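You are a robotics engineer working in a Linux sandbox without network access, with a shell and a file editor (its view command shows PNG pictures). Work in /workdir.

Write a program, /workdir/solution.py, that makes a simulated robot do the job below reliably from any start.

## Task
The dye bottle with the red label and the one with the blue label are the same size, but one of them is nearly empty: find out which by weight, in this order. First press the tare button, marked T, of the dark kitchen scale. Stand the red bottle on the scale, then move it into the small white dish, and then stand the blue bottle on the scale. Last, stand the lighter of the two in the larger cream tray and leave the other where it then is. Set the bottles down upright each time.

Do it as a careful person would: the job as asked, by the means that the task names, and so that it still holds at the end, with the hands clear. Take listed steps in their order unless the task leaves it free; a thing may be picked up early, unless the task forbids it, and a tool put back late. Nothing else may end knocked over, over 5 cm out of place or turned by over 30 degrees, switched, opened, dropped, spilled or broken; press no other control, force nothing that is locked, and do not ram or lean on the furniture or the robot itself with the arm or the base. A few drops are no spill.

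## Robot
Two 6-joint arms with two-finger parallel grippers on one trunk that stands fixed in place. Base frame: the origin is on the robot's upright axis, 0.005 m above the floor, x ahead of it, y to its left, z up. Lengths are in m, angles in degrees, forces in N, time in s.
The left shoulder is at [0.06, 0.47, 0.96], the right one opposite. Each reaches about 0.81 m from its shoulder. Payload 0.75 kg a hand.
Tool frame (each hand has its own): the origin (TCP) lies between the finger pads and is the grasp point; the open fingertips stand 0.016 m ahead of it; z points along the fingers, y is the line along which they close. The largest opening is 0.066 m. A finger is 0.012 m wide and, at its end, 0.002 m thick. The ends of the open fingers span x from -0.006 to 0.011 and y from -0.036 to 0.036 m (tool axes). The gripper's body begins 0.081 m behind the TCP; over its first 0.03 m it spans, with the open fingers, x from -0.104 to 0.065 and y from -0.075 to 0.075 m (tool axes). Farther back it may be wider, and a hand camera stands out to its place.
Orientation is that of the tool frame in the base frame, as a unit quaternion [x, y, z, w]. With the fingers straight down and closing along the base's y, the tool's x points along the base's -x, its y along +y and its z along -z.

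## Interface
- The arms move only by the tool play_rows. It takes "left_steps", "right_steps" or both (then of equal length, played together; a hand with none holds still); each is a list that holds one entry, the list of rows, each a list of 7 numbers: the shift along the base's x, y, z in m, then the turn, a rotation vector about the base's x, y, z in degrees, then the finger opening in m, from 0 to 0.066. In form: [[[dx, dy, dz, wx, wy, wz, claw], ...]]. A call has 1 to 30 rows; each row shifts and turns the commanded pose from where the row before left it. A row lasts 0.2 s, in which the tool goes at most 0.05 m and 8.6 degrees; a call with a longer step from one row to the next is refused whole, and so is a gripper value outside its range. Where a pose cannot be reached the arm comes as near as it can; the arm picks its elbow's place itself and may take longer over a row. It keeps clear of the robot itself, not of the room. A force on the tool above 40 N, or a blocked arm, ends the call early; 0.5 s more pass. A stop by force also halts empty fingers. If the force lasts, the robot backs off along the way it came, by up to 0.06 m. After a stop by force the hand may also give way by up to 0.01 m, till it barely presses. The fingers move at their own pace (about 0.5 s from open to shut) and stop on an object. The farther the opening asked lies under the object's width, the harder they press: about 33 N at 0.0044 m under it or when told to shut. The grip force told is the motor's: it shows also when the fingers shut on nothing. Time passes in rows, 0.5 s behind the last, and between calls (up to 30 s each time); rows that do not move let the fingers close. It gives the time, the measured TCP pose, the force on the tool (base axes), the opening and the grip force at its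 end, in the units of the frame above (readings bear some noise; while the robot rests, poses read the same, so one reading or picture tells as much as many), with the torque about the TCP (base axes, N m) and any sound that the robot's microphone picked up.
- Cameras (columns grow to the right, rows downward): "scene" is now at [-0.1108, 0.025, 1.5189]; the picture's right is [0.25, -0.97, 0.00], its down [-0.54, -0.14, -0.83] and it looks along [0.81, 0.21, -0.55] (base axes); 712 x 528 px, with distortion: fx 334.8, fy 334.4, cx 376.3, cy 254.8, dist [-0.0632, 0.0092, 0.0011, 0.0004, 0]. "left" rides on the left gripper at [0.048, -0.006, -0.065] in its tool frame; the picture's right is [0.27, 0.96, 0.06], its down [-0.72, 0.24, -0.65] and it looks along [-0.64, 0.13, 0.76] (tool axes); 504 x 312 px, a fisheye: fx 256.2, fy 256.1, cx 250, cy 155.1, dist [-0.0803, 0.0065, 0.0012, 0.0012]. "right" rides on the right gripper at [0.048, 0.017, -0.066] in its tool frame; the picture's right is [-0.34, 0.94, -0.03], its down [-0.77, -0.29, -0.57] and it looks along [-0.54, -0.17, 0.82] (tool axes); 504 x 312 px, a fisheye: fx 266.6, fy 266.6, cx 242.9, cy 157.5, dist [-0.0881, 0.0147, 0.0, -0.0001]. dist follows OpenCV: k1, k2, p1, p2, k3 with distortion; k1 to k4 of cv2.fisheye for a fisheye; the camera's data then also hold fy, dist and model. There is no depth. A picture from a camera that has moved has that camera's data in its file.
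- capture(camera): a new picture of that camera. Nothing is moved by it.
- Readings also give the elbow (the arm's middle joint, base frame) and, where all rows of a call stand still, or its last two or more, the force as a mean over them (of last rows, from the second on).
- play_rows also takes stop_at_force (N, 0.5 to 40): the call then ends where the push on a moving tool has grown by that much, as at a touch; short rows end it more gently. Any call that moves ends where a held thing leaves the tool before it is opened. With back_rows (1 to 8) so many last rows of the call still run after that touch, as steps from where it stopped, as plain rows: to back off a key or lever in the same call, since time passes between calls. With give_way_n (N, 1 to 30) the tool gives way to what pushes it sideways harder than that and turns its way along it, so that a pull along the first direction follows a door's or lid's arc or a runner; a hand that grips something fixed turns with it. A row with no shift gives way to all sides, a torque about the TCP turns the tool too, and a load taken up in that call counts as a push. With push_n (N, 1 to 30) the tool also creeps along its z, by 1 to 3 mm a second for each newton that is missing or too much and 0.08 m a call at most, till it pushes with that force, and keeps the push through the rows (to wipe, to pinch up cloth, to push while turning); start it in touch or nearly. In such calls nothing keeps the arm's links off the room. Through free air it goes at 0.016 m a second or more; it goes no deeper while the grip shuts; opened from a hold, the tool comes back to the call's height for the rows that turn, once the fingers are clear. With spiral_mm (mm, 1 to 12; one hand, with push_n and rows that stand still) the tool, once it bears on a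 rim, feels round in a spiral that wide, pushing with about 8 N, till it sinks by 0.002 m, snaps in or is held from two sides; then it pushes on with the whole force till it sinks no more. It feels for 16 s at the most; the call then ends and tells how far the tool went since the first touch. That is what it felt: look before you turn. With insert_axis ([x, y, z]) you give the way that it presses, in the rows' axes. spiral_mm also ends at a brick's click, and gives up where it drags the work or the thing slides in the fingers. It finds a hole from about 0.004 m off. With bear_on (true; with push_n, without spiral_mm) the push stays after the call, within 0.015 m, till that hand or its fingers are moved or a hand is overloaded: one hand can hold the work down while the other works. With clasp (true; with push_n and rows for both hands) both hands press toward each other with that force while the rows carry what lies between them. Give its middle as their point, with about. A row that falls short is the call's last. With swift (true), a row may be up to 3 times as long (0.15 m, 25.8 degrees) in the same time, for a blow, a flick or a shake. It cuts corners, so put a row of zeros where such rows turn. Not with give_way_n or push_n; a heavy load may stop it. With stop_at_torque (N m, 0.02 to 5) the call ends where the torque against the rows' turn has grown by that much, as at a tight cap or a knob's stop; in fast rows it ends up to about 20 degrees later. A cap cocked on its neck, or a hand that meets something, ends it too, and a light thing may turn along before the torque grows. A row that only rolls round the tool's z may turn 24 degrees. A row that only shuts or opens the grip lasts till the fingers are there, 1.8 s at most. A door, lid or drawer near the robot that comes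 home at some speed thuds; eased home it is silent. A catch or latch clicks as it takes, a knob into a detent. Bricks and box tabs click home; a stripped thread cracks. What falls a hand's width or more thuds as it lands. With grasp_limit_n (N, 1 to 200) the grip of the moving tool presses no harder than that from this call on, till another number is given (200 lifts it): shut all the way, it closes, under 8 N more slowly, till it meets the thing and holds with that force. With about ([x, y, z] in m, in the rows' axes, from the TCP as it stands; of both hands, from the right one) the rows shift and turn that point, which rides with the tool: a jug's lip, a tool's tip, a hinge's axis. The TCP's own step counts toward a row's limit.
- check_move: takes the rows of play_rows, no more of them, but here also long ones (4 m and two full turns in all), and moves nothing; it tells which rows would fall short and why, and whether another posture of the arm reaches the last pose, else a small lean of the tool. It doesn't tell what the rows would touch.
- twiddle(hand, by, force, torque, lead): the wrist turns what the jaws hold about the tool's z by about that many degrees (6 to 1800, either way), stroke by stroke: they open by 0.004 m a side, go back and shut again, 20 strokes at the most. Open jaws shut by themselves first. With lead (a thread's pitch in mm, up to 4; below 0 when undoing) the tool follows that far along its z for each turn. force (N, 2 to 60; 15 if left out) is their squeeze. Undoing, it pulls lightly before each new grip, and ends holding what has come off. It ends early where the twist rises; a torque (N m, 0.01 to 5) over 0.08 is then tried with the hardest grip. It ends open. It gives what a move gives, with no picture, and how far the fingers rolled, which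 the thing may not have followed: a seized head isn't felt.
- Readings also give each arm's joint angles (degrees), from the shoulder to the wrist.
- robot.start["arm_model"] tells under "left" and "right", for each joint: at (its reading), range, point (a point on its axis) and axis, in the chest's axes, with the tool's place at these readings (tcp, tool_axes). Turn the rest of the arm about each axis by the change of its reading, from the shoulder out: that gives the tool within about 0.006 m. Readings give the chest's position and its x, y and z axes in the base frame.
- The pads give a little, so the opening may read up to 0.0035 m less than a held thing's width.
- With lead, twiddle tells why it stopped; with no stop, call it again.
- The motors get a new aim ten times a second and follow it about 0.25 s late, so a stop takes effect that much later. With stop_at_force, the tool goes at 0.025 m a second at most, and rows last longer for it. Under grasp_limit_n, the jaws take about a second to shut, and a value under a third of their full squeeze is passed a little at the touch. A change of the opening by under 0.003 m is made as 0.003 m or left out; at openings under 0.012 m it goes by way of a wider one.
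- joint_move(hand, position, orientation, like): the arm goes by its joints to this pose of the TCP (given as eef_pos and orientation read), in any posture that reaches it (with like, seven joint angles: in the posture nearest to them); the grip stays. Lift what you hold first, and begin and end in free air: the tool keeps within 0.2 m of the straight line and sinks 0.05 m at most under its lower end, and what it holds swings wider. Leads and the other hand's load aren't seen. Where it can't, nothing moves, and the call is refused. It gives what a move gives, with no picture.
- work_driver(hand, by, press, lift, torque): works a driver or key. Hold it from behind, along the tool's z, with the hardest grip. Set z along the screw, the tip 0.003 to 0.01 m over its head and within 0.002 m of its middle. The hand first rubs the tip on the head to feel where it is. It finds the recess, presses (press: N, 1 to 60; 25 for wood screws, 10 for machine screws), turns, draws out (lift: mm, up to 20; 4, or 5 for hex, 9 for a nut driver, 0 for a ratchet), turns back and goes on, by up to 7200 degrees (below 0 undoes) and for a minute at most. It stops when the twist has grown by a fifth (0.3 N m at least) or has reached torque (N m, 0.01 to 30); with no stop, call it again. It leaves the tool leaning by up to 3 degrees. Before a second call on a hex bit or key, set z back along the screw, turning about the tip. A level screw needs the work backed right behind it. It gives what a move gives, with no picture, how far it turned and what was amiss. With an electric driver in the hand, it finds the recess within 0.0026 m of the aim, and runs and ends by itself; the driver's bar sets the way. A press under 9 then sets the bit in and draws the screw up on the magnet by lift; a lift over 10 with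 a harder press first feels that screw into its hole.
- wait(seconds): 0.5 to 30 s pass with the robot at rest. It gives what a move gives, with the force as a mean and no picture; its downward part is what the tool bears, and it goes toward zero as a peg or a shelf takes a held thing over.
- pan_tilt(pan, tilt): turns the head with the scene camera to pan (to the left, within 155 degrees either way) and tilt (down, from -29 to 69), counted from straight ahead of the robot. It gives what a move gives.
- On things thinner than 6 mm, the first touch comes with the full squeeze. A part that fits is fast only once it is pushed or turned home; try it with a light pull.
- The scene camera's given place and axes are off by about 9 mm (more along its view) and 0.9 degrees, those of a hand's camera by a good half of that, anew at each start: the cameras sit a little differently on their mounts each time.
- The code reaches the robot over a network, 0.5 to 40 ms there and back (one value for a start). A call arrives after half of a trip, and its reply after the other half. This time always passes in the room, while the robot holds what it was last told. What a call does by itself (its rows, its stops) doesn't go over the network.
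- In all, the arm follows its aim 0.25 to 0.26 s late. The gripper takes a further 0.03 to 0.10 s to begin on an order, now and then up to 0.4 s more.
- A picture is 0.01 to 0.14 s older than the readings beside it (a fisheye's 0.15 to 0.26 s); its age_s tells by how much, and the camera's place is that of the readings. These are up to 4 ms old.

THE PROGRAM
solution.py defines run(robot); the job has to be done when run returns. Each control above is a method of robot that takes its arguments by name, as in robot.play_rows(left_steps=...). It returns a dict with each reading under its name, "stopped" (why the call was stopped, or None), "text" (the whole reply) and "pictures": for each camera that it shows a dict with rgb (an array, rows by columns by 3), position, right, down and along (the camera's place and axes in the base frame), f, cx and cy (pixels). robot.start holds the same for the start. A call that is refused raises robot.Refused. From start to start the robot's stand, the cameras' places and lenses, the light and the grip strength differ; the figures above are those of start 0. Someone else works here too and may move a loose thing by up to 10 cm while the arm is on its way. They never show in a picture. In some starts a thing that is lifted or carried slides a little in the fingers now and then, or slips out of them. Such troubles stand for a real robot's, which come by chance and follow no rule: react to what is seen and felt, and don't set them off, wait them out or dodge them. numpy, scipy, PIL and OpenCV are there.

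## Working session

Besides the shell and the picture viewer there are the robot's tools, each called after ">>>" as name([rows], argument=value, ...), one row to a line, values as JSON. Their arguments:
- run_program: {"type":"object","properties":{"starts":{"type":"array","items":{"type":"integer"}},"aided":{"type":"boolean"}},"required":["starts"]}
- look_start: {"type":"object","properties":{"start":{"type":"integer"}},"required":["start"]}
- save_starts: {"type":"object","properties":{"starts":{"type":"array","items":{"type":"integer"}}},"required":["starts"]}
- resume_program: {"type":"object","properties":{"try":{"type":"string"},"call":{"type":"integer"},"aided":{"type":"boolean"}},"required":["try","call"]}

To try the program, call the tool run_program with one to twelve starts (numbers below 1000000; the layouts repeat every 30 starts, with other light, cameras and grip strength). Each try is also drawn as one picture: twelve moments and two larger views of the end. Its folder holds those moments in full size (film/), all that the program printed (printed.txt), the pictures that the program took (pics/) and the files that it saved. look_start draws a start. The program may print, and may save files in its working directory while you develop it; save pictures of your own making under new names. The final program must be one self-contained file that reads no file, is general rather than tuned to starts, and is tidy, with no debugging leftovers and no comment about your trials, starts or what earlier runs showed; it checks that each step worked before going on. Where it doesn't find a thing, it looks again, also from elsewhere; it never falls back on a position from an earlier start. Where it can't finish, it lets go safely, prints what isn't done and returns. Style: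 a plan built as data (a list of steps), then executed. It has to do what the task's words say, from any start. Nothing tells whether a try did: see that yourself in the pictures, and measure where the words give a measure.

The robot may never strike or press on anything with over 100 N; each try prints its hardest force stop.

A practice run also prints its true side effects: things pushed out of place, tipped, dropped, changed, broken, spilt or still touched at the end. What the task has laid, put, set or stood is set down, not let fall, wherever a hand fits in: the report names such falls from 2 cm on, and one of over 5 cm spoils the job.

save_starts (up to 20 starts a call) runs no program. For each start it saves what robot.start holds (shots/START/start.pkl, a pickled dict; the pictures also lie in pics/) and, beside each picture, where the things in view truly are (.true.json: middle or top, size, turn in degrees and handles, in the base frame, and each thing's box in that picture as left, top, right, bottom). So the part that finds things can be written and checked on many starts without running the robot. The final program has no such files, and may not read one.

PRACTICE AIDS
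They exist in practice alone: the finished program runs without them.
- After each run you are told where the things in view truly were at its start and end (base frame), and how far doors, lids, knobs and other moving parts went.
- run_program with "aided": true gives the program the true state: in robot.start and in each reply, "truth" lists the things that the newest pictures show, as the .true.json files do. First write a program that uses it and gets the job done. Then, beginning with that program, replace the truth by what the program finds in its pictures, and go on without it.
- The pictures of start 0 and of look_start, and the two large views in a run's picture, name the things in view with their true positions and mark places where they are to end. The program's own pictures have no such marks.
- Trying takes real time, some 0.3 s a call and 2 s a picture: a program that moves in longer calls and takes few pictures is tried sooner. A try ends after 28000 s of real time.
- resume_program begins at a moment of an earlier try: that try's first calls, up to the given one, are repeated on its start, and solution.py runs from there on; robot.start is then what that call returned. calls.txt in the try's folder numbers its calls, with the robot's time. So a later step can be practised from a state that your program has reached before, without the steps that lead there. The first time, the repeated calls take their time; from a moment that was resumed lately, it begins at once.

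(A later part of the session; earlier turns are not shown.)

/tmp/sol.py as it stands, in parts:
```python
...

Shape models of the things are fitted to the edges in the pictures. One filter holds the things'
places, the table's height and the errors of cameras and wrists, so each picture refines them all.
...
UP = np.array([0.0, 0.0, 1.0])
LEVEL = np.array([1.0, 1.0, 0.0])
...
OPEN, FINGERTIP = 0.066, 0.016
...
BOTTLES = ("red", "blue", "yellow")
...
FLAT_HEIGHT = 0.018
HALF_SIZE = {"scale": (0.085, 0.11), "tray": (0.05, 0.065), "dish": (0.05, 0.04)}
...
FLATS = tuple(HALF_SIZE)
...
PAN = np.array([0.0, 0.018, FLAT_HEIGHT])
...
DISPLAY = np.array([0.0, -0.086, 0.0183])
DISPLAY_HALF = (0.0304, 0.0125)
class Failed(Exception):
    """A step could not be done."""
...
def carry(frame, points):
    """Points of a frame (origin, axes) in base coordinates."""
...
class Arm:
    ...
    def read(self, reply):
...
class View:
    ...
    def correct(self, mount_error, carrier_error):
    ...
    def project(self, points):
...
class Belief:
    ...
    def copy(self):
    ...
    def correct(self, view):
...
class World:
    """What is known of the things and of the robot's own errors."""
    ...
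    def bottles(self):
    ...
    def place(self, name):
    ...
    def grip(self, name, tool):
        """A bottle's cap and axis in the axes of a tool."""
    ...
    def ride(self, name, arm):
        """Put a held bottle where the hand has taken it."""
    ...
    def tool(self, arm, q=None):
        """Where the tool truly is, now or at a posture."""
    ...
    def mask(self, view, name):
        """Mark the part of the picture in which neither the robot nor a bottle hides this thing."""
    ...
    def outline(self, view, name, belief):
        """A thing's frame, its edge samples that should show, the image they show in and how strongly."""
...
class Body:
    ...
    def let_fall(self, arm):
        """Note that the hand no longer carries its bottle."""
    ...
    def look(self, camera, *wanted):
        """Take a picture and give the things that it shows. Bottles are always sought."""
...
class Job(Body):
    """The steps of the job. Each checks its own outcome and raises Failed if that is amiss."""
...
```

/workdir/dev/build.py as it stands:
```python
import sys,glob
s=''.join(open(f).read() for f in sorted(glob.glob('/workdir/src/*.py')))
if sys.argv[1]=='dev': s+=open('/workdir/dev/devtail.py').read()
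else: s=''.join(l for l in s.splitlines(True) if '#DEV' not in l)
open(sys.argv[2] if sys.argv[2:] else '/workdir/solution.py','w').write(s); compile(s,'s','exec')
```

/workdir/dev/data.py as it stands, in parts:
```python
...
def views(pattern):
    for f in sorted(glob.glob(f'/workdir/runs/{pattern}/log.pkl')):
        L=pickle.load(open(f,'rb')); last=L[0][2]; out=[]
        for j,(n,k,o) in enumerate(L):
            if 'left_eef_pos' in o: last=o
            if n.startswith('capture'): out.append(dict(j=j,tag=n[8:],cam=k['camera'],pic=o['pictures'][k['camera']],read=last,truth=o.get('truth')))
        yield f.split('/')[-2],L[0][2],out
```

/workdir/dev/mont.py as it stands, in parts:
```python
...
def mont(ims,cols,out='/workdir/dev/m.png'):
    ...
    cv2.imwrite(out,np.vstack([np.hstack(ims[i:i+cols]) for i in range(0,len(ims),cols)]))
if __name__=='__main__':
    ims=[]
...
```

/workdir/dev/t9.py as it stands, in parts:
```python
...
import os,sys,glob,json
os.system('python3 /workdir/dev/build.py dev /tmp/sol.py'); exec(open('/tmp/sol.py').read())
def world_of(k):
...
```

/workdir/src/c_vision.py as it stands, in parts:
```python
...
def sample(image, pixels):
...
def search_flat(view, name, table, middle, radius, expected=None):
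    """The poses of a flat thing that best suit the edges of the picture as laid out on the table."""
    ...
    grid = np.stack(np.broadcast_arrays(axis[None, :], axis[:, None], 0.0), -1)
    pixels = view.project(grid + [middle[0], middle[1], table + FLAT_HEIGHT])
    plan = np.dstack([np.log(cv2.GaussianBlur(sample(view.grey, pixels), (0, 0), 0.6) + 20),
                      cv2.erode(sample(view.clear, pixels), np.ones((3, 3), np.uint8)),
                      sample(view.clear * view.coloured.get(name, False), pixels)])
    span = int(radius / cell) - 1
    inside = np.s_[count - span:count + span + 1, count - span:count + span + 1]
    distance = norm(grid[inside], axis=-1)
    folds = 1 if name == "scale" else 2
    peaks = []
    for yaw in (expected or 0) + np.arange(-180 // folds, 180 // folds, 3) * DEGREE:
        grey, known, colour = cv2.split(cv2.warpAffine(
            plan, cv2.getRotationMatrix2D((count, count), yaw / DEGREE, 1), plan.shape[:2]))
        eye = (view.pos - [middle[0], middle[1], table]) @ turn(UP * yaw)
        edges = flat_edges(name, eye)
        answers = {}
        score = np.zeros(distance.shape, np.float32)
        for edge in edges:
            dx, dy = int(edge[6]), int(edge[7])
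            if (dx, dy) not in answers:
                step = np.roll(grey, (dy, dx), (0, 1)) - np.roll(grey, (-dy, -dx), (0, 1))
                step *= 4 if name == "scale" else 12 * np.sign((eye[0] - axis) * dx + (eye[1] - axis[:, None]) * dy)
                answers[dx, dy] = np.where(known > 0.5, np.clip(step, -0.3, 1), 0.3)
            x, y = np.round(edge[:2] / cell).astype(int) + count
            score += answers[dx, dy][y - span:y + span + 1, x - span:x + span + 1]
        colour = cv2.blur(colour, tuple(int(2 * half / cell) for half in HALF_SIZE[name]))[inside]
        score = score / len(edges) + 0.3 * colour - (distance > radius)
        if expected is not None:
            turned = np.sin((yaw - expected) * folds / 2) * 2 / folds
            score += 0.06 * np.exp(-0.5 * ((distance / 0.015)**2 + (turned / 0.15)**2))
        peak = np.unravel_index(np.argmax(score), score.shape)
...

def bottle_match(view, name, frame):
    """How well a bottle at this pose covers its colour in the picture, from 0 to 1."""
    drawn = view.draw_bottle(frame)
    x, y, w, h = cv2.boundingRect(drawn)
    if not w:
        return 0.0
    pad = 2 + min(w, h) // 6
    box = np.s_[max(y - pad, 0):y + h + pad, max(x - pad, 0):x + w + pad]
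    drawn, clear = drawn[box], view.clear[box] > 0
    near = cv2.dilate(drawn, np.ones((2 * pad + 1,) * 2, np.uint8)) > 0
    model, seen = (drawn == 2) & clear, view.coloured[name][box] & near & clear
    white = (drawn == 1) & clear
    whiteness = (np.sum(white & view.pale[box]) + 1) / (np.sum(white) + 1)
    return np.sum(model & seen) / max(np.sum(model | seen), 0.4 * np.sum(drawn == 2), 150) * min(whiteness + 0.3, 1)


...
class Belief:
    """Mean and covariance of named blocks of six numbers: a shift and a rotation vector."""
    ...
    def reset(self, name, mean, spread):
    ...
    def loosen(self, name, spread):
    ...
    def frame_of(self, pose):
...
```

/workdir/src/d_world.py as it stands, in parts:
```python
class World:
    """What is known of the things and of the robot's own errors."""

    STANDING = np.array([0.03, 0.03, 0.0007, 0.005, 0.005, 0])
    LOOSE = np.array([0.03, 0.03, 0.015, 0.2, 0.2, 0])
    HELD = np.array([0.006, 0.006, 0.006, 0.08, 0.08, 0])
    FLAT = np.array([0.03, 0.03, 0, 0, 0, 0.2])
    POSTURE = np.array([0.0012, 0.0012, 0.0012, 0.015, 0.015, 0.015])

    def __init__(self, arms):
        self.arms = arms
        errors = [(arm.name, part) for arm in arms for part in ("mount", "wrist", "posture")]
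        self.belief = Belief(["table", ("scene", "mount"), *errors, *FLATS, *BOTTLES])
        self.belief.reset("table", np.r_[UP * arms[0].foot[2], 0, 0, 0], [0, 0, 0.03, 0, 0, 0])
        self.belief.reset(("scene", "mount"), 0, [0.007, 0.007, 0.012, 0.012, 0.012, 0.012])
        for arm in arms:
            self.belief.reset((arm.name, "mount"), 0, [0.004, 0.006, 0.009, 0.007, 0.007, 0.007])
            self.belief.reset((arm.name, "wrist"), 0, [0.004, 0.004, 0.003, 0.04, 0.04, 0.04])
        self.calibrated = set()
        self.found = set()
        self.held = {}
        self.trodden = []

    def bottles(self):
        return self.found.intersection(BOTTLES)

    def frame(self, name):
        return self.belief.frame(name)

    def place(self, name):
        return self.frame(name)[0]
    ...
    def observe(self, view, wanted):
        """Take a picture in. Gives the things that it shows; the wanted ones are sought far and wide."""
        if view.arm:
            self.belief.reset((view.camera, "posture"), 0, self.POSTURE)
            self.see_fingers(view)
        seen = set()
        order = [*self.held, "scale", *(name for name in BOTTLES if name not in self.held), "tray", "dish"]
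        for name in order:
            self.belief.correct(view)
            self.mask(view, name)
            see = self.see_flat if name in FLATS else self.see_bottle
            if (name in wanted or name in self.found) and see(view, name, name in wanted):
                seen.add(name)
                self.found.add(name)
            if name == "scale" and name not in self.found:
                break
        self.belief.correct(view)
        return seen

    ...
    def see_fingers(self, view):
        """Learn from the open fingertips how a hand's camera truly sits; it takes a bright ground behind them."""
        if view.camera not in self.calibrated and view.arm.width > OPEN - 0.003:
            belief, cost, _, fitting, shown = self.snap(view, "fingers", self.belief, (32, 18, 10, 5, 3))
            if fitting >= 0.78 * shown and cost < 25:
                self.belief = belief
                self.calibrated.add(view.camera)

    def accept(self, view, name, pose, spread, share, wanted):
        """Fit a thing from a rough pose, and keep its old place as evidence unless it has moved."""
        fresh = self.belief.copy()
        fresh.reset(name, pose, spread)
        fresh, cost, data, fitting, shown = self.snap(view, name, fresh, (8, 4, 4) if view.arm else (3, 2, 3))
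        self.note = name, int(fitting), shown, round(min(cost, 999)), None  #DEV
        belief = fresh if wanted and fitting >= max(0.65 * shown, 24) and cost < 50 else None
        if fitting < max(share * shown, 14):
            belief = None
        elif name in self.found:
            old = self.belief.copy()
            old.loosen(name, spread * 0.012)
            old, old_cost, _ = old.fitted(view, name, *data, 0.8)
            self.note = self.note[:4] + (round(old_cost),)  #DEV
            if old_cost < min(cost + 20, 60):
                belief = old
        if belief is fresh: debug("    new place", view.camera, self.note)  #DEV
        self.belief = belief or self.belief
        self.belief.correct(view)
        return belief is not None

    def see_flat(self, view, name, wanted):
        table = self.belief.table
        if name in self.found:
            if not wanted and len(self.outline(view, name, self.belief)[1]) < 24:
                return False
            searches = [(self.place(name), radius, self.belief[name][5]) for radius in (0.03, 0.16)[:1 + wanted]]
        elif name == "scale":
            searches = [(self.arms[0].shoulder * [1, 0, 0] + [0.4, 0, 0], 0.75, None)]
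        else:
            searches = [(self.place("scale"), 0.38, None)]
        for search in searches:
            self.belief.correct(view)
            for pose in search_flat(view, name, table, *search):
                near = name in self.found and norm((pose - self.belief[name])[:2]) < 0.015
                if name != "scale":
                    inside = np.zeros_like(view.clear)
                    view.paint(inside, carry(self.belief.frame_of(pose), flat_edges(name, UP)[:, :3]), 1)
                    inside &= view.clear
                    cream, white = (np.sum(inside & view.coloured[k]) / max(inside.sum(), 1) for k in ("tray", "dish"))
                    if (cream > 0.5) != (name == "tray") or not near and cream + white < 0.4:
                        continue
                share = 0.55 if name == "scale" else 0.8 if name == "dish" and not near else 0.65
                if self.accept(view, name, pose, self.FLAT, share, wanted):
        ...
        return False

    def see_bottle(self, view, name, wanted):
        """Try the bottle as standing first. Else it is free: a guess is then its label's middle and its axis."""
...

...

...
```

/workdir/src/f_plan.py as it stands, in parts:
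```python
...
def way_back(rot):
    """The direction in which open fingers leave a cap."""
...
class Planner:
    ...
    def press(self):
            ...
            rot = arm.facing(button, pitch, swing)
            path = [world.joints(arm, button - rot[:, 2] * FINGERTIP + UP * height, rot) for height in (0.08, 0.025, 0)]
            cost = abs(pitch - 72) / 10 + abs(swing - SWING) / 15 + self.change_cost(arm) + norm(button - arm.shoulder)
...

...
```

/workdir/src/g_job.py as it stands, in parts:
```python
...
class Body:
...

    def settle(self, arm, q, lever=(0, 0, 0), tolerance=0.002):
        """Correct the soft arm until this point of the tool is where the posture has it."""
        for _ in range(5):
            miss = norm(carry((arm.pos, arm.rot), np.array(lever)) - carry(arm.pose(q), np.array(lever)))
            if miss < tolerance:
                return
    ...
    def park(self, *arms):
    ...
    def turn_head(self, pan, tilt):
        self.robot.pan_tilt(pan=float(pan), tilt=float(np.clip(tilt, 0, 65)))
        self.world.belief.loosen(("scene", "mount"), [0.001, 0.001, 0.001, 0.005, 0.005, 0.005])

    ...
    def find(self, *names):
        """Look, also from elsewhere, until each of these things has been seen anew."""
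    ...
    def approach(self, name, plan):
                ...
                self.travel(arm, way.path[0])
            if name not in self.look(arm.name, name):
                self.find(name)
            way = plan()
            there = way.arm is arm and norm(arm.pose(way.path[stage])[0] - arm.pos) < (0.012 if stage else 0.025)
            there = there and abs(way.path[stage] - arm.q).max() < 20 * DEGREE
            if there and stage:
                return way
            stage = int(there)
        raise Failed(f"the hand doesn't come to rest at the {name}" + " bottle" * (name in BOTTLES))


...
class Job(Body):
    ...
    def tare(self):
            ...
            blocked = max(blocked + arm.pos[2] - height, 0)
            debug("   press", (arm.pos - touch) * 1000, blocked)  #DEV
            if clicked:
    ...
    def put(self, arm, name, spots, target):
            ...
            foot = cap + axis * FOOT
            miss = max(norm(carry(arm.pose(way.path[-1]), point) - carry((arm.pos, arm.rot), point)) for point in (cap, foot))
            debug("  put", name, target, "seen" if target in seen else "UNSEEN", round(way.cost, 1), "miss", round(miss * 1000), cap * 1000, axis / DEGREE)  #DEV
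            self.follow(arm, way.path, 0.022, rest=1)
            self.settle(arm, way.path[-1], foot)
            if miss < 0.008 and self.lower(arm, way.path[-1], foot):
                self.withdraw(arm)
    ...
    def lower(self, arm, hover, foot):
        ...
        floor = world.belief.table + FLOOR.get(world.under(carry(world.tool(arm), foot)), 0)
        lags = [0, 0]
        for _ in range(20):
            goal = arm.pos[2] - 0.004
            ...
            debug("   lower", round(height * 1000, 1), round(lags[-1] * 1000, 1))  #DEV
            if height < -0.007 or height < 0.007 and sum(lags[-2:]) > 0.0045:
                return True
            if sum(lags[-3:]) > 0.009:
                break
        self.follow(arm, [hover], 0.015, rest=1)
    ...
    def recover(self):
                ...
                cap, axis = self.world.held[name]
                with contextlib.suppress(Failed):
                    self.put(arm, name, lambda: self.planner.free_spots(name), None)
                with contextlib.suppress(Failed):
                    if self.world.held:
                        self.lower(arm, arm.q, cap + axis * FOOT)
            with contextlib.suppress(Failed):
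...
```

```bash
cd /workdir; cat > dev/rp.py <<'E'
# replay a try's log through the current program (moves are ignored: logged replies are fed in order)
import os,sys; sys.path.insert(0,'/workdir/dev')
os.system('python3 /workdir/dev/build.py dev /tmp/sol.py'); exec(open('/tmp/sol.py').read())
from mont import mont
def overlay(w,view,pic,names):
    im=pic['rgb'][:,:,::-1].copy(); w.belief.correct(view)
    im=cv2.resize(im,None,fx=2,fy=2)
    for n in list(w.found)+['fingers']*bool(view.arm):
        w.mask(view,'scale' if n=='fingers' else n); f,e,_,_=w.outline(view,n,w.belief)
        for u in view.project(carry(f,e[:,:3])): cv2.circle(im,tuple((u*2+.5).round().astype(int)),1,(0,255,0) if n in names else (0,128,255),-1)
    if not view.arm:
        u=np.clip((view.project(w.place('scale')+[.08,0,.04])*2).astype(int),[504,312],[920,744]); im=im[u[1]-312:u[1]+312,u[0]-504:u[0]+504].copy()
    return im
def replay(run,upto=999,show=()):
    L=pickle.load(open(f'/workdir/runs/{run}/log.pkl','rb'))
    class R: start=L[0][2]
    job=Job(R); w=job.world; k=0; ims=[]
    for n,a,o in L[1:]:
        _truth[:]=o.get('truth') or []; _t[0]=o.get('time_s',_t[0])
        if 'left_eef_pos' in o:
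            for arm in job.arms.values():
                was=arm.width; g={b:w.grip(b,w.tool(arm)) for b in w.bottles()}; arm.read(o)
                if was>.045 and .026<arm.width<.045 and g:
                    b=min(g,key=lambda b:norm(g[b][0])); w.held[b]=g[b][0]*[1,0,1],g[b][1]; holder=arm
                if w.held and arm is holder and not .026<arm.width<.045: job.let_fall(arm)
        if n.startswith('capture'):
            c=a['camera']; R.capture=lambda **kw:o
            if c!='scene':
                for b in w.held: w.ride(b,holder)
            print(k,end=''); seen=job.look(c,*FLATS)
            for b in w.held:
                if b in seen: w.held[b]=w.grip(b,w.tool(holder))
            if k in show: ims.append(overlay(w,job.views[c],o['pictures'][c],seen))
            k+=1
            if k>upto: break
    if ims: mont(ims,min(2,len(ims)))
    return job
_acc=World.accept
def acc(self,view,name,pose,*a,**k):
    r=_acc(self,view,name,pose,*a,**k)
    if name in os.environ.get('DBG',''): print('    ',view.camera,r,self.note,(pose*[1000,1000,1000,57,57,57]).round(),round(getattr(self,'score',0),2) if name in BOTTLES else '')
    return r
World.accept=acc
if __name__=='__main__':
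    show=list(map(int,sys.argv[2:])); replay(sys.argv[1],max(show or [999]),show)
E
DBG=scale OMP_NUM_THREADS=1 python3 dev/rp.py 009_start1 1 2 4 6 | tail -32
```

```text
     right False ('scale', 0, 1, 999, None) [ 367. -294.    0.    0.    0.   -6.] 
     right False ('scale', 0, 1, 999, None) [ 397. -249.    0.    0.    0. -292.] 
     right True ('scale', 14, 19, 1, 18) [ 514. -273.    0.    0.    0. -176.] 
    new place right ('yellow', 87, 87, 14, 44)
    new place right ('tray', 43, 43, 2, 51)
 look 38s right  S[12,-14,-7] T[-5,3,-7] no-dish Y[-23,-2,-7] [-2, 6, 0, -4, 2, -2]
2     right False ('scale', 19, 50, 8, None) [ 376. -269.    0.    0.    0. -188.] 
     right False ('scale', 14, 30, 1, None) [ 374. -306.    0.    0.    0.   -3.] 
     right False ('scale', 6, 55, 9, None) [ 391. -262.    0.    0.    0. -164.] 
     right False ('scale', 5, 52, 4, None) [ 406. -272.    0.    0.    0. -158.] 
     right False ('scale', 25, 51, 4, None) [ 314. -305.    0.    0.    0.   -3.] 
     right False ('scale', 19, 61, 10, None) [ 354. -266.    0.    0.    0. -188.] 
     right False ('scale', 17, 47, 7, None) [ 369. -442.    0.    0.    0. -110.] 
     right False ('scale', 18, 63, 9, None) [ 352. -233.    0.    0.    0.  -93.] 
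 look 48s right  no-scale no-tray no-dish R[-9,-12,-7] [4, 5, 0, -4, 0, -4]
3     scene True ('scale', 63, 64, 6, 6) [ 364. -287.    0.    0.    0. -183.] 
 look 48s scene  S[-3,-14,-7] no-tray D[-11,-15,-7] R[-9,-12,-7] B[-4,-18,-7] 
4     right False ('scale', 9, 34, 8, None) [ 360. -273.    0.    0.    0. -189.] 
     right False ('scale', 5, 20, 3, None) [ 382. -288.    0.    0.    0. -281.] 
     right False ('scale', 6, 26, 5, None) [ 354. -309.    0.    0.    0.  -10.] 
     right False ('scale', 5, 31, 4, None) [ 388. -272.    0.    0.    0. -171.] 
     right False ('scale', 9, 34, 8, None) [ 360. -273.    0.    0.    0. -189.] 
     right False ('scale', 10, 50, 8, None) [ 359. -237.    0.    0.    0.  -96.] 
     right False ('scale', 9, 35, 0, None) [ 335. -164.    0.    0.    0. -359.] 
     right False ('scale', 6, 52, 5, None) [ 361. -255.    0.    0.    0. -108.] 
 look 52s right  no-scale no-tray no-dish [3, 5, 0, -4, 1, -3]
5     scene True ('scale', 47, 49, 4, 5) [ 364. -286.    0.    0.    0. -183.] 
    new place scene ('yellow', 54, 54, 2, 28)
 look 52s scene  S[-3,-13,-7] no-tray D[-11,-16,-7] R[-9,-12,-7] B[-3,-18,-7] Y[-11,-19,-7] 
6     scene True ('scale', 79, 80, 7, 8) [ 364. -286.    0.    0.    0. -183.] 
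    new place scene ('tray', 56, 56, 2, 74)
 look 69s scene  S T[-6,-19,-7] D[-11,-16,-7] R[-9,-13,-7] B Y[-10,-20,-7] 
```

View /workdir/dev/m.png

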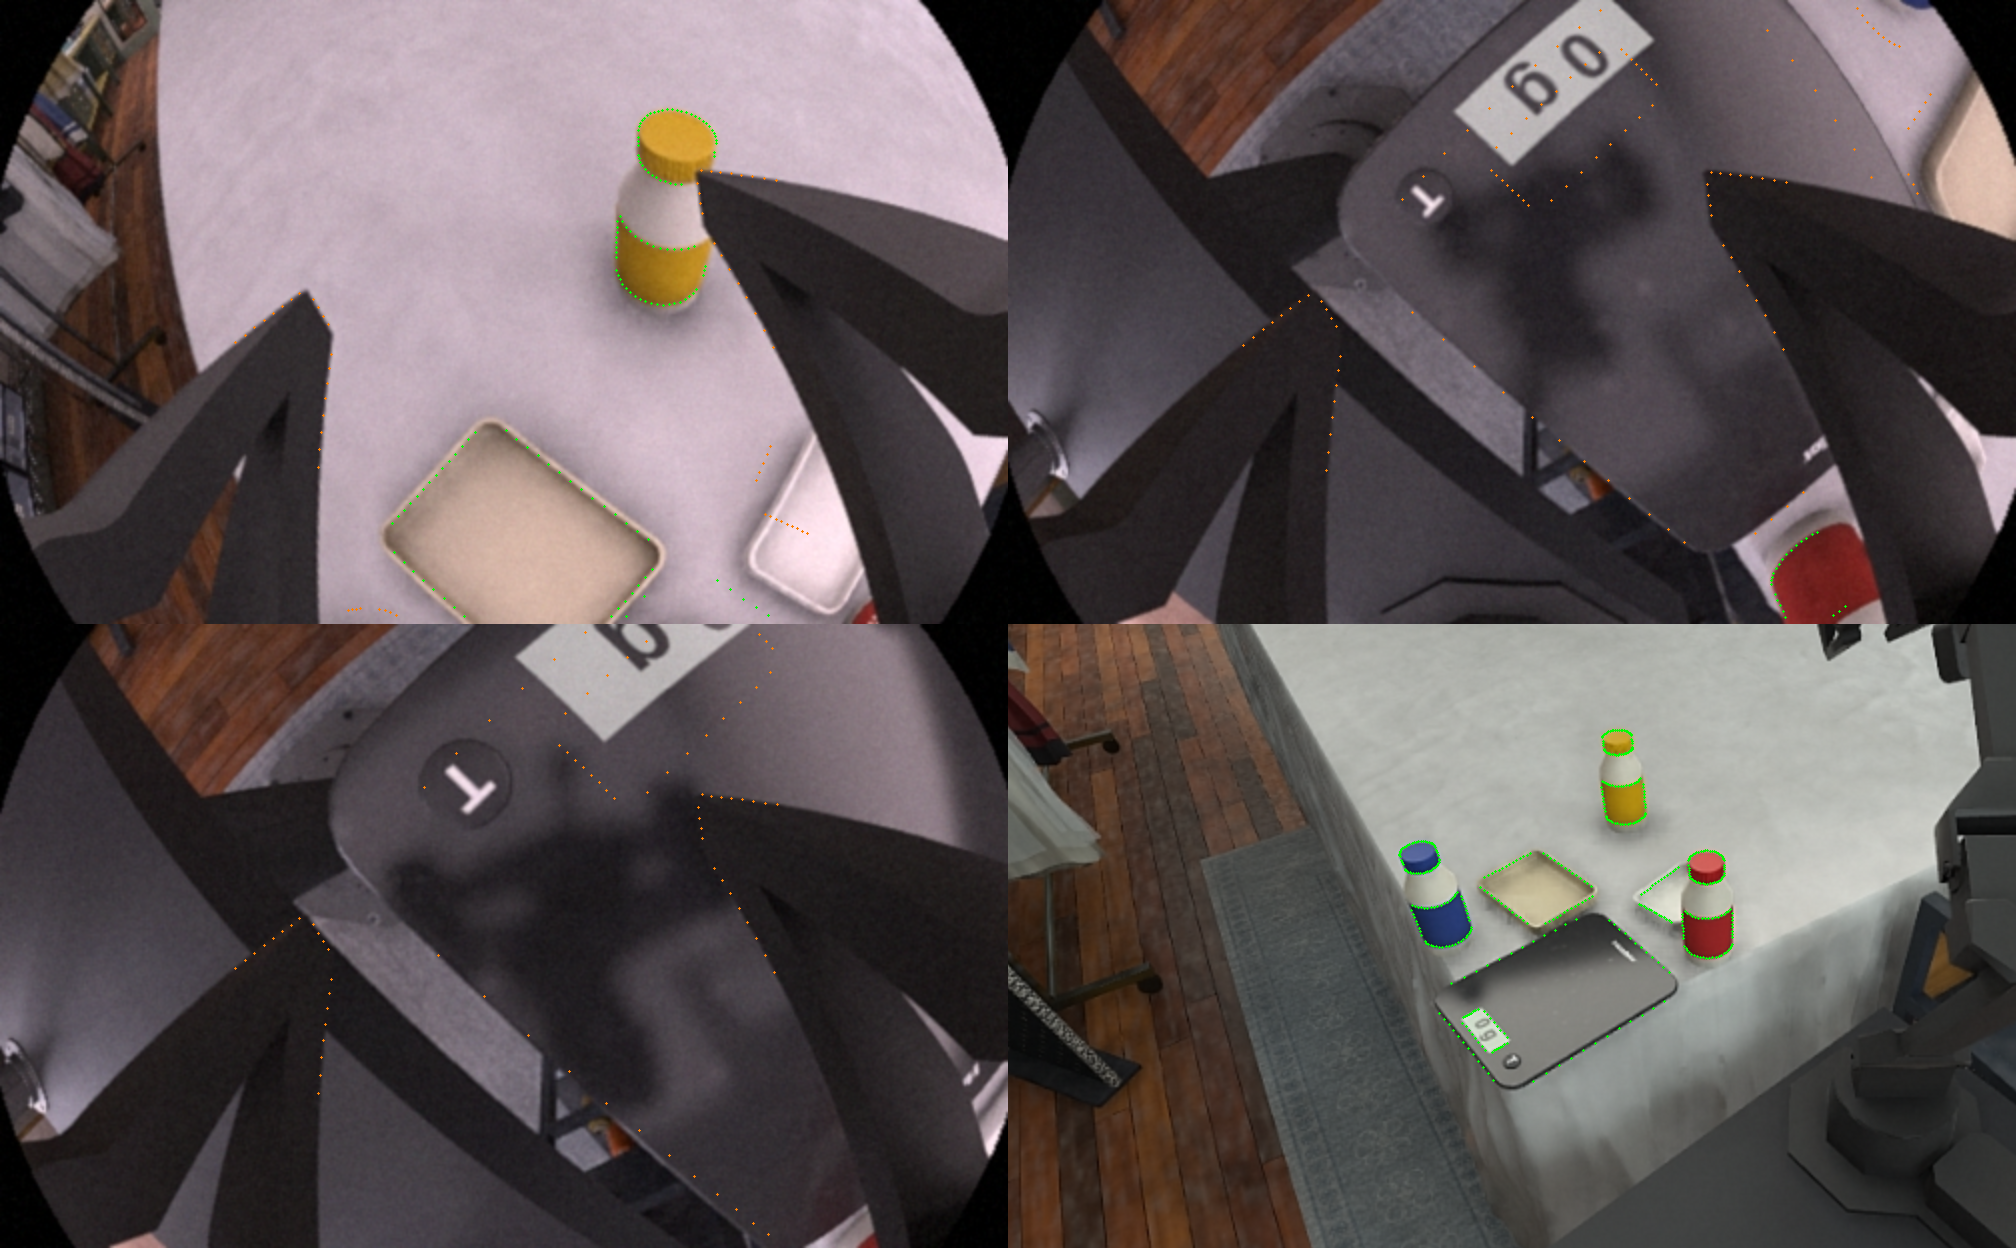

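```bash
cd /workdir; python3 - <<'E'
s=open('src/d_world.py').read()
a=s.index("    def __init__(self, arms):"); b=s.index("    def bottles(")
s=s[:a]+'''    def __init__(self, arms):
        self.arms = arms
        self.calibrated = {}
        self.trodden = []
        self.forget()

    def forget(self):
        """Begin anew, with nothing but the pictures of the fingertips."""
        errors = [(arm.name, part) for arm in self.arms for part in ("mount", "wrist", "posture")]
        self.belief = Belief(["table", ("scene", "mount"), *errors, *FLATS, *BOTTLES])
        self.belief.reset("table", np.r_[UP * self.arms[0].foot[2], 0, 0, 0], [0, 0, 0.03, 0, 0, 0])
        self.belief.reset(("scene", "mount"), 0, self.HEAD)
        for arm in self.arms:
            self.belief.reset((arm.name, "mount"), 0, [0.004, 0.006, 0.009, 0.007, 0.007, 0.007])
            self.belief.reset((arm.name, "wrist"), 0, [0.004, 0.004, 0.003, 0.025, 0.025, 0.05])
        self.found = set()
        self.held = {}
        for camera in list(self.calibrated):
            self.see_fingers(self.calibrated.pop(camera))

'''+s[b:]
s=s.replace("self.calibrated.add(view.camera)","self.calibrated[view.camera] = view")
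s=s.replace("    POSTURE = np","    HEAD = np.array([0.007, 0.007, 0.012, 0.012, 0.012, 0.012])\n    POSTURE = np")
a=s.index("        if view.arm:\n            self.belief.reset((view.camera"); b=s.index("            self.belief.correct(view)\n            self.mask")
s=s[:a]+'''        if view.arm:
            self.belief.reset((view.camera, "posture"), 0, self.POSTURE)
            self.belief.loosen((view.camera, "wrist"), self.POSTURE / 4)
            self.see_fingers(view)
        else:
            self.belief.loosen(("scene", "mount"), self.HEAD / 30)
        seen = set()
        first = self.held if "scale" in self.found else ["scale"]
        for name in dict.fromkeys([*first, *BOTTLES, *FLATS]):
'''+s[b:]
s=s.replace("if fitting < max(share * shown, 14):","if fitting < max(share * shown, 22):")
a=s.index("    def see_flat("); b=s.index("    def see_bottle(")
s=s[:a]+'''    def see_flat(self, view, name, wanted):
        """Seek a flat thing at its old place first; elsewhere it has to show better."""
        searches = []
        if name in self.found:
            in_view = len(self.outline(view, name, self.belief)[1]) >= 22
            searches = [(self.place(name), radius, self.belief[name][5]) for radius in [0.03] * in_view + [0.16] * wanted]
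        elif name == "scale":
            searches = [(self.arms[0].shoulder * [1, 0, 0] + [0.4, 0, 0], 0.75, None)]
        else:
            searches = [(self.place("scale"), 0.38, None)]
        for search in searches:
            for pose in search_flat(view, name, self.belief.table, *search):
                near = name in self.found and norm((pose - self.belief[name]) * [1, 1, 0, 0, 0, 0.1]) < 0.025
                share = 0.55 if name == "scale" else 0.65 if near else 0.8
                if (flat_looks_right(view, name, self.belief.frame_of(pose), near)
                        and self.accept(view, name, pose, self.FLAT, share, wanted)):
                    return True
        return False

'''+s[b:]
s=s.replace('''has to show better."""
        searches = []
''','''has to show better."""
''')
open('src/d_world.py','w').write(s)

s=open('src/c_vision.py').read()
s=s.replace('''def bottle_match(''','''def flat_looks_right(view, name, frame, expected):
    """Whether the thing's face has its colours. Where it is not expected, much of the face has to show."""
    def patch(image, middle, half):
        points = middle + [(x * half[0], y * half[1], 0) for x, y in itertools.product(np.linspace(-0.85, 0.85, 9), repeat=2)]
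        pixels = view.project(carry(frame, points))
        return sample(image.astype(np.float32), pixels)[sample(view.clear, pixels) > 0]

    if name == "scale":
        display, pan = patch(view.grey, DISPLAY, DISPLAY_HALF), patch(view.grey, PAN, (0.08, 0.09))
        return expected or min(len(display), len(pan)) > 25 and np.percentile(display, 70) > 1.2 * np.median(pan)
    cream, white = (patch(view.coloured[colour], UP * FLAT_HEIGHT, HALF_SIZE[name]) for colour in ("tray", "dish"))
    if (cream.sum() > len(cream) / 2) != (name == "tray"):
        return False
    return expected or len(cream) > 25 and np.mean(cream + white) > 0.3


def bottle_match(''')
s=s.replace('''                answers[dx, dy] = np.where(known > 0.5, np.clip(step, -0.3, 1), 0.3)''','''                step = np.where(known > 0.5, np.clip(step, -0.3, 1), 0.3)
                answers[dx, dy] = (step + cv2.dilate(step, np.ones((1 + slop * abs(dy), 1 + slop * abs(dx))))) / 2''')
s=s.replace('''    folds = 1 if name == "scale" else 2
''','''    folds, slop = (1, 4) if name == "scale" else (2, 0)
''')
open('src/c_vision.py','w').write(s)

s=open('src/f_plan.py').read()
s=s.replace("rot[:, 2] * FINGERTIP + UP * height, rot) for height in (0.08, 0.025, 0)]","rot[:, 2] * FINGERTIP + way_back(rot) * distance, rot)\n                    for distance in (0.095, 0.03, 0)]")
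open('src/f_plan.py','w').write(s)

s=open('src/g_job.py').read()
s=s.replace('''    def settle(self, arm, q, lever=(0, 0, 0), tolerance=0.002):''','''    def settle(self, arm, q, lever=(0, 0, 0), weights=1):''')
s=s.replace('''            miss = norm(carry((arm.pos, arm.rot), np.array(lever)) - carry(arm.pose(q), np.array(lever)))
            if miss < tolerance:''','''            miss = norm(arm.miss(q, np.array(lever)) * weights)
            if miss < 0.002:''')
s=s.replace("max(norm(carry(arm.pose(way.path[-1]), point) - carry((arm.pos, arm.rot), point)) for point in (cap, foot))","max(norm(arm.miss(way.path[-1], point) * LEVEL) for point in (cap, foot))")
s=s.replace("self.settle(arm, way.path[-1], foot)","self.settle(arm, way.path[-1], foot, (0.7, 0.7, 0.4))").replace("if miss < 0.008 and self.lower","if miss < 0.007 and self.lower")
s=s.replace('''            if name not in self.look(arm.name, name):
                self.find(name)
            way = plan()
''','''            seen = name in self.look(arm.name, name)
            if not seen:
                self.find(name)
            way = plan()
''').replace('''            if there and stage:
                return way
''','''            if there and stage:
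                return way
            if there and not seen:
                raise Failed(f"the {arm.name} camera doesn't show the {name}" + " bottle" * (name in BOTTLES))
''')
s=s.replace('''        lags = [0, 0]
''','''        lags = []
''').replace('''            if height < -0.007 or height < 0.007 and sum(lags[-2:]) > 0.0045:
                return True
            if sum(lags[-3:]) > 0.009:
                break''','''            if height < -0.006 or height < 0.009 and sum(lags[-3:]) > 0.004 + 0.6 * height:
                return True
            if sum(lags[-4:]) > 0.013:
                break''')
s=s.replace('''        with contextlib.suppress(Failed):
            self.park(*self.arms.values())
''','''        with contextlib.suppress(Failed):
            self.park(*self.arms.values())
        self.world.forget()
        self.fresh = set()
''').replace('''self.world.belief.loosen(("scene", "mount"), [0.001, 0.001, 0.001, 0.005, 0.005, 0.005])''','''self.world.belief.loosen(("scene", "mount"), World.HEAD / 3)''').replace("(arm.pos - touch) * 1000, blocked)","(arm.pos - touch) * 1000, round(blocked * 1000))")
open('src/g_job.py','w').write(s)
E
DBG=scale OMP_NUM_THREADS=1 python3 dev/rp.py 009_start1 1 2 4 6 | tail -22; python3 dev/build.py dev
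cat > dev/o.sh <<'E'
grep -v "^   go.*  $" /workdir/runs/$1/out.txt | awk '/^   (lower|press)/{printf "%s",$0; p=1; next}{if(p)print ""; p=0; print}' | sed 's/   lower/ L/g; s/   press/ P/g'| cut -c1-220
E
```

```text
    new place scene ('dish', 28, 28, 0, None)
 look 19s scene  S T[5,3,-6] D[3,4,-6] R[5,5,-6] B Y[4,4,-6] 
1     right False ('scale', 0, 1, 999, None) [ 372. -273.    0.    0.    0. -179.] 
 look 38s right  no-scale T[-4,-4,-6] D[-6,-2,-6] Y[-6,-4,-6] [3, 1, 0, 0, 2, -5]
2     right False ('scale', 25, 59, 23, None) [ 359. -266.    0.    0.    0. -185.] 
     right True ('scale', 32, 57, 21, 22) [ 377. -264.    0.    0.    0. -173.] 
 look 48s right  S[-3,2,-3] no-tray no-dish [3, 0, -2, 0, 0, -4]
3     scene True ('scale', 69, 69, 6, 7) [ 364. -270.    0.    0.    0. -182.] 
 look 48s scene  S[-3,2,-3] no-tray no-dish R[-7,3,-3] B[-4,-1,-3] 
4     right False ('scale', 15, 31, 7, None) [ 361. -276.    0.    0.    0. -185.] 
     right False ('scale', 9, 48, 6, None) [ 360. -243.    0.    0.    0.  -99.] 
     right False ('scale', 17, 30, 2, None) [ 378. -272.    0.    0.    0. -173.] 
     right False ('scale', 6, 51, 5, None) [ 359. -261.    0.    0.    0. -111.] 
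     right False ('scale', 15, 31, 7, None) [ 361. -276.    0.    0.    0. -185.] 
     right False ('scale', 9, 48, 5, None) [ 360. -236.    0.    0.    0.  -93.] 
     right False ('scale', 6, 52, 8, None) [ 362. -254.    0.    0.    0. -105.] 
     right False ('scale', 17, 30, 2, None) [ 378. -272.    0.    0.    0. -173.] 
 look 52s right  no-scale no-tray no-dish [3, 0, 0, 0, 1, -4]
5     scene True ('scale', 58, 58, 5, 5) [ 364. -270.    0.    0.    0. -182.] 
 look 52s scene  S[-3,2,-3] no-tray no-dish R[-7,3,-3] B[-3,-1,-3] Y[-8,-1,-4] 
6     scene True ('scale', 79, 80, 8, 9) [ 366. -269.    0.    0.    0. -179.] 
 look 69s scene  S T[-6,-2,-3] D[-8,1,-3] R[-7,3,-4] B Y[-8,-2,-4] 
```

>>> run_program(starts=[1,18,13,26], aided=true)

```text
start 1: the program ran to its end; ended at 53 s after 15 calls; force stops 0; side effects: none; picture: runs/010_start1/film.png
truly, at the start (base frame, m): kitchen scale tare button middle [0.315, -0.188, 0.933], slid to -0.0 (shut 0.0, open 0.002); dye bottle middle [0.328, -0.448, 0.977], turned 93.0 degrees; kitchen scale pan top [0.371, -0.291, 0.932], turned -179.0 degrees; gem dish top [0.417, -0.479, 0.917], turned 99.0 degrees; dye bottle middle [0.54, -0.226, 0.977], turned 89.0 degrees; finished work tray top [0.542, -0.348, 0.917], turned 96.0 degrees; dye bottle cap middle [0.328, -0.448, 1.035], turned 93.0 degrees; kitchen scale middle [0.371, -0.273, 0.923], turned -179.0 degrees; dye bottle cap middle [0.54, -0.226, 1.035], turned 89.0 degrees; gem dish middle [0.417, -0.479, 0.923], turned 99.0 degrees; finished work tray middle [0.542, -0.348, 0.923], turned 96.0 degrees; dye bottle cap middle [0.604, -0.527, 1.035], turned 83.0 degrees; dye bottle middle [0.604, -0.527, 0.977], turned 83.0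 degrees
truly, at the end (base frame, m): kitchen scale tare button middle [0.315, -0.188, 0.933], slid to -0.0 (shut 0.0, open 0.002); dye bottle middle [0.328, -0.448, 0.977], turned 93.0 degrees; dye bottle middle [0.54, -0.226, 0.977], turned 89.0 degrees; kitchen scale middle [0.371, -0.273, 0.923], turned -179.0 degrees; dye bottle cap middle [0.54, -0.226, 1.035], turned 89.0 degrees; dye bottle cap middle [0.328, -0.448, 1.035], turned 93.0 degrees; finished work tray middle [0.542, -0.348, 0.923], turned 96.0 degrees; gem dish middle [0.417, -0.479, 0.923], turned 99.0 degrees; dye bottle middle [0.604, -0.527, 0.977], turned 83.0 degrees
truly, parts that move: kitchen scale tare button slides from 0 (shut) to 2 (open) mm: -0 at the start, -0 to -0 on the way, -0 at the end
le "solution.py", line 1508, in run
    try: _run(r)
         ~~~~^^^
  File "solution.py", line 1467, in run
    action(job, *arguments)
    ~~~~~~^^^^^^^^^^^^^^^^^
  File "solution.py", line 1292, in tare
    self.settle(arm, arm.joints(touch + UP * 0.008, rot))
    ~~~~~~~~~~~^^^^^^^^^^^^^^^^^^^^^^^^^^^^^^^^^^^^^^^^^^
  File "solution.py", line 1149, in settle
    miss = norm(arm.miss(q, np.array(lever)) * weights)
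                ^^^^^^^^
AttributeError: 'Arm' object has no attribute 'miss'

start 18: the program ran to its end; ended at 61 s after 19 calls; force stops 0; side effects: none; picture: runs/010_start18/film.png
truly, at the start (base frame, m): kitchen scale tare button middle [0.286, -0.186, 0.929], slid to -0.0 (shut 0.0, open 0.002); dye bottle middle [0.383, -0.4, 0.949], turned 96.0 degrees; kitchen scale pan top [0.34, -0.29, 0.928], turned 180.0 degrees; gem dish top [0.372, -0.467, 0.913], turned 70.0 degrees; dye bottle middle [0.493, -0.223, 0.973], turned 66.0 degrees; finished work tray top [0.514, -0.349, 0.913], turned 96.0 degrees; kitchen scale middle [0.34, -0.272, 0.919], turned 180.0 degrees; dye bottle cap middle [0.493, -0.223, 1.031], turned 66.0 degrees; dye bottle cap middle [0.439, -0.41, 0.941], turned 96.0 degrees; gem dish middle [0.372, -0.467, 0.919], turned 70.0 degrees; finished work tray middle [0.514, -0.349, 0.919], turned 96.0 degrees; dye bottle cap middle [0.562, -0.526, 1.031], turned 84.0 degrees; dye bottle middle [0.562, -0.526, 0.973], turned 84.0 degrees
truly, at the end (base frame, m): kitchen scale tare button middle [0.286, -0.186, 0.929], slid to -0.0 (shut 0.0, open 0.002); dye bottle middle [0.383, -0.4, 0.949], turned 96.0 degrees; kitchen scale pan top [0.34, -0.29, 0.928], turned 180.0 degrees; gem dish top [0.372, -0.467, 0.913], turned 70.0 degrees; dye bottle middle [0.493, -0.223, 0.973], turned 66.0 degrees; finished work tray top [0.514, -0.349, 0.913], turned 96.0 degrees; dye bottle cap middle [0.439, -0.41, 0.941], turned 96.0 degrees; finished work tray middle [0.514, -0.349, 0.919], turned 96.0 degrees; gem dish middle [0.372, -0.467, 0.919], turned 70.0 degrees; dye bottle middle [0.562, -0.526,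 0.973], turned 84.0 degrees; kitchen scale middle [0.34, -0.272, 0.919], turned 180.0 degrees; dye bottle cap middle [0.562, -0.526, 1.031], turned 84.0 degrees; dye bottle cap middle [0.493, -0.223, 1.031], turned 66.0 degrees
truly, parts that move: kitchen scale tare button slides from 0 (shut) to 2 (open) mm: -0 at the start, -0 to -0 on the way, -0 at the end
py", line 1282, in stand_up
    self.move(name, lambda: self.planner.free_spots(name))
    ~~~~~~~~~^^^^^^^^^^^^^^^^^^^^^^^^^^^^^^^^^^^^^^^^^^^^^
  File "solution.py", line 1357, in move
    arm = self.pick(name, spots)
  File "solution.py", line 1367, in pick
    self.settle(arm, path[-1])
    ~~~~~~~~~~~^^^^^^^^^^^^^^^
  File "solution.py", line 1149, in settle
    miss = norm(arm.miss(q, np.array(lever)) * weights)
                ^^^^^^^^
AttributeError: 'Arm' object has no attribute 'miss'

start 13: the program ran to its end; ended at 28 s after 10 calls; force stops 0; side effects: none; picture: runs/010_start13/film.png
truly, at the start (base frame, m): kitchen scale tare button middle [0.389, -0.015, 0.936], slid to -0.0 (shut 0.0, open 0.002); dye bottle middle [0.566, -0.196, 0.979], turned 121.0 degrees; kitchen scale pan top [0.497, -0.061, 0.935], turned -141.0 degrees; gem dish top [0.644, -0.151, 0.92], turned 140.0 degrees; dye bottle middle [0.574, 0.097, 0.979], turned 142.0 degrees; finished work tray top [0.65, 0.024, 0.92], turned 133.0 degrees; kitchen scale middle [0.486, -0.047, 0.926], turned -141.0 degrees; dye bottle cap middle [0.574, 0.097, 1.037], turned 142.0 degrees; dye bottle cap middle [0.566, -0.196, 1.037], turned 121.0 degrees; gem dish middle [0.644, -0.151, 0.926], turned 140.0 degrees; finished work tray middle [0.65, 0.024, 0.926], turned 133.0 degrees
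truly, at the end (base frame, m): kitchen scale tare button middle [0.389, -0.015, 0.936], slid to -0.0 (shut 0.0, open 0.002); dye bottle middle [0.566, -0.196, 0.979], turned 121.0 degrees; kitchen scale pan top [0.497, -0.061, 0.935], turned -141.0 degrees; gem dish top [0.644, -0.151, 0.92], turned 140.0 degrees; dye bottle middle [0.574, 0.097, 0.979], turned 142.0 degrees; finished work tray top [0.65, 0.024, 0.92], turned 133.0 degrees; kitchen scale middle [0.486, -0.047, 0.926], turned -141.0 degrees; dye bottle cap middle [0.574, 0.097, 1.037], turned 142.0 degrees; dye bottle cap middle [0.566, -0.196, 1.037], turned 121.0 degrees; finished work tray middle [0.65, 0.024, 0.926], turned 133.0 degrees; gem dish middle [0.644, -0.151, 0.926], turned 140.0 degrees
truly, parts that move: kitchen scale tare button slides from 0 (shut) to 2 (open) mm: -0 at the start, -0 to -0 on the way, -0 at the end
le "solution.py", line 1508, in run
    try: _run(r)
         ~~~~^^^
  File "solution.py", line 1467, in run
    action(job, *arguments)
    ~~~~~~^^^^^^^^^^^^^^^^^
  File "solution.py", line 1292, in tare
    self.settle(arm, arm.joints(touch + UP * 0.008, rot))
    ~~~~~~~~~~~^^^^^^^^^^^^^^^^^^^^^^^^^^^^^^^^^^^^^^^^^^
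  File "solution.py", line 1149, in settle
    miss = norm(arm.miss(q, np.array(lever)) * weights)
                ^^^^^^^^
AttributeError: 'Arm' object has no attribute 'miss'

start 26: the program ran to its end; ended at 36 s after 16 calls; force stops 0; side effects: none; picture: runs/010_start26/film.png
truly, at the start (base frame, m): kitchen scale tare button middle [0.352, 0.12, 0.929], slid to -0.0 (shut 0.0, open 0.002); dye bottle middle [0.52, -0.07, 0.973], turned 116.0 degrees; kitchen scale pan top [0.458, 0.069, 0.928], turned -143.0 degrees; gem dish top [0.6, -0.033, 0.913], turned 115.0 degrees; dye bottle middle [0.521, 0.222, 0.973], turned 113.0 degrees; finished work tray top [0.617, 0.153, 0.913], turned 143.0 degrees; dye bottle cap middle [0.52, -0.07, 1.031], turned 116.0 degrees; dye bottle cap middle [0.521, 0.222, 1.031], turned 113.0 degrees; kitchen scale middle [0.447, 0.083, 0.919], turned -143.0 degrees; gem dish middle [0.6, -0.033, 0.919], turned 115.0 degrees; finished work tray middle [0.617, 0.153, 0.919], turned 143.0 degrees
truly, at the end (base frame, m): kitchen scale tare button middle [0.352, 0.12, 0.929], slid to -0.0 (shut 0.0, open 0.002); dye bottle middle [0.52, -0.07, 0.973], turned 116.0 degrees; kitchen scale pan top [0.458, 0.069, 0.928], turned -143.0 degrees; gem dish top [0.6, -0.033, 0.913], turned 115.0 degrees; dye bottle middle [0.521, 0.222, 0.973], turned 113.0 degrees; finished work tray top [0.617, 0.153, 0.913], turned 143.0 degrees; kitchen scale middle [0.447, 0.083, 0.919], turned -143.0 degrees; dye bottle cap middle [0.521, 0.222, 1.031], turned 113.0 degrees; dye bottle cap middle [0.52, -0.07, 1.031], turned 116.0 degrees; finished work tray middle [0.617, 0.153, 0.919], turned 143.0 degrees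; gem dish middle [0.6, -0.033, 0.919], turned 115.0 degrees; dye bottle middle [0.782, 0.061, 0.973], turned 130.0 degrees; dye bottle cap middle [0.782, 0.061, 1.031], turned 130.0 degrees
truly, parts that move: kitchen scale tare button slides from 0 (shut) to 2 (open) mm: -0 at the start, -0 to -0 on the way, -0 at the end
le "solution.py", line 1508, in run
    try: _run(r)
         ~~~~^^^
  File "solution.py", line 1467, in run
    action(job, *arguments)
    ~~~~~~^^^^^^^^^^^^^^^^^
  File "solution.py", line 1292, in tare
    self.settle(arm, arm.joints(touch + UP * 0.008, rot))
    ~~~~~~~~~~~^^^^^^^^^^^^^^^^^^^^^^^^^^^^^^^^^^^^^^^^^^
  File "solution.py", line 1149, in settle
    miss = norm(arm.miss(q, np.array(lever)) * weights)
                ^^^^^^^^
AttributeError: 'Arm' object has no attribute 'miss'
```

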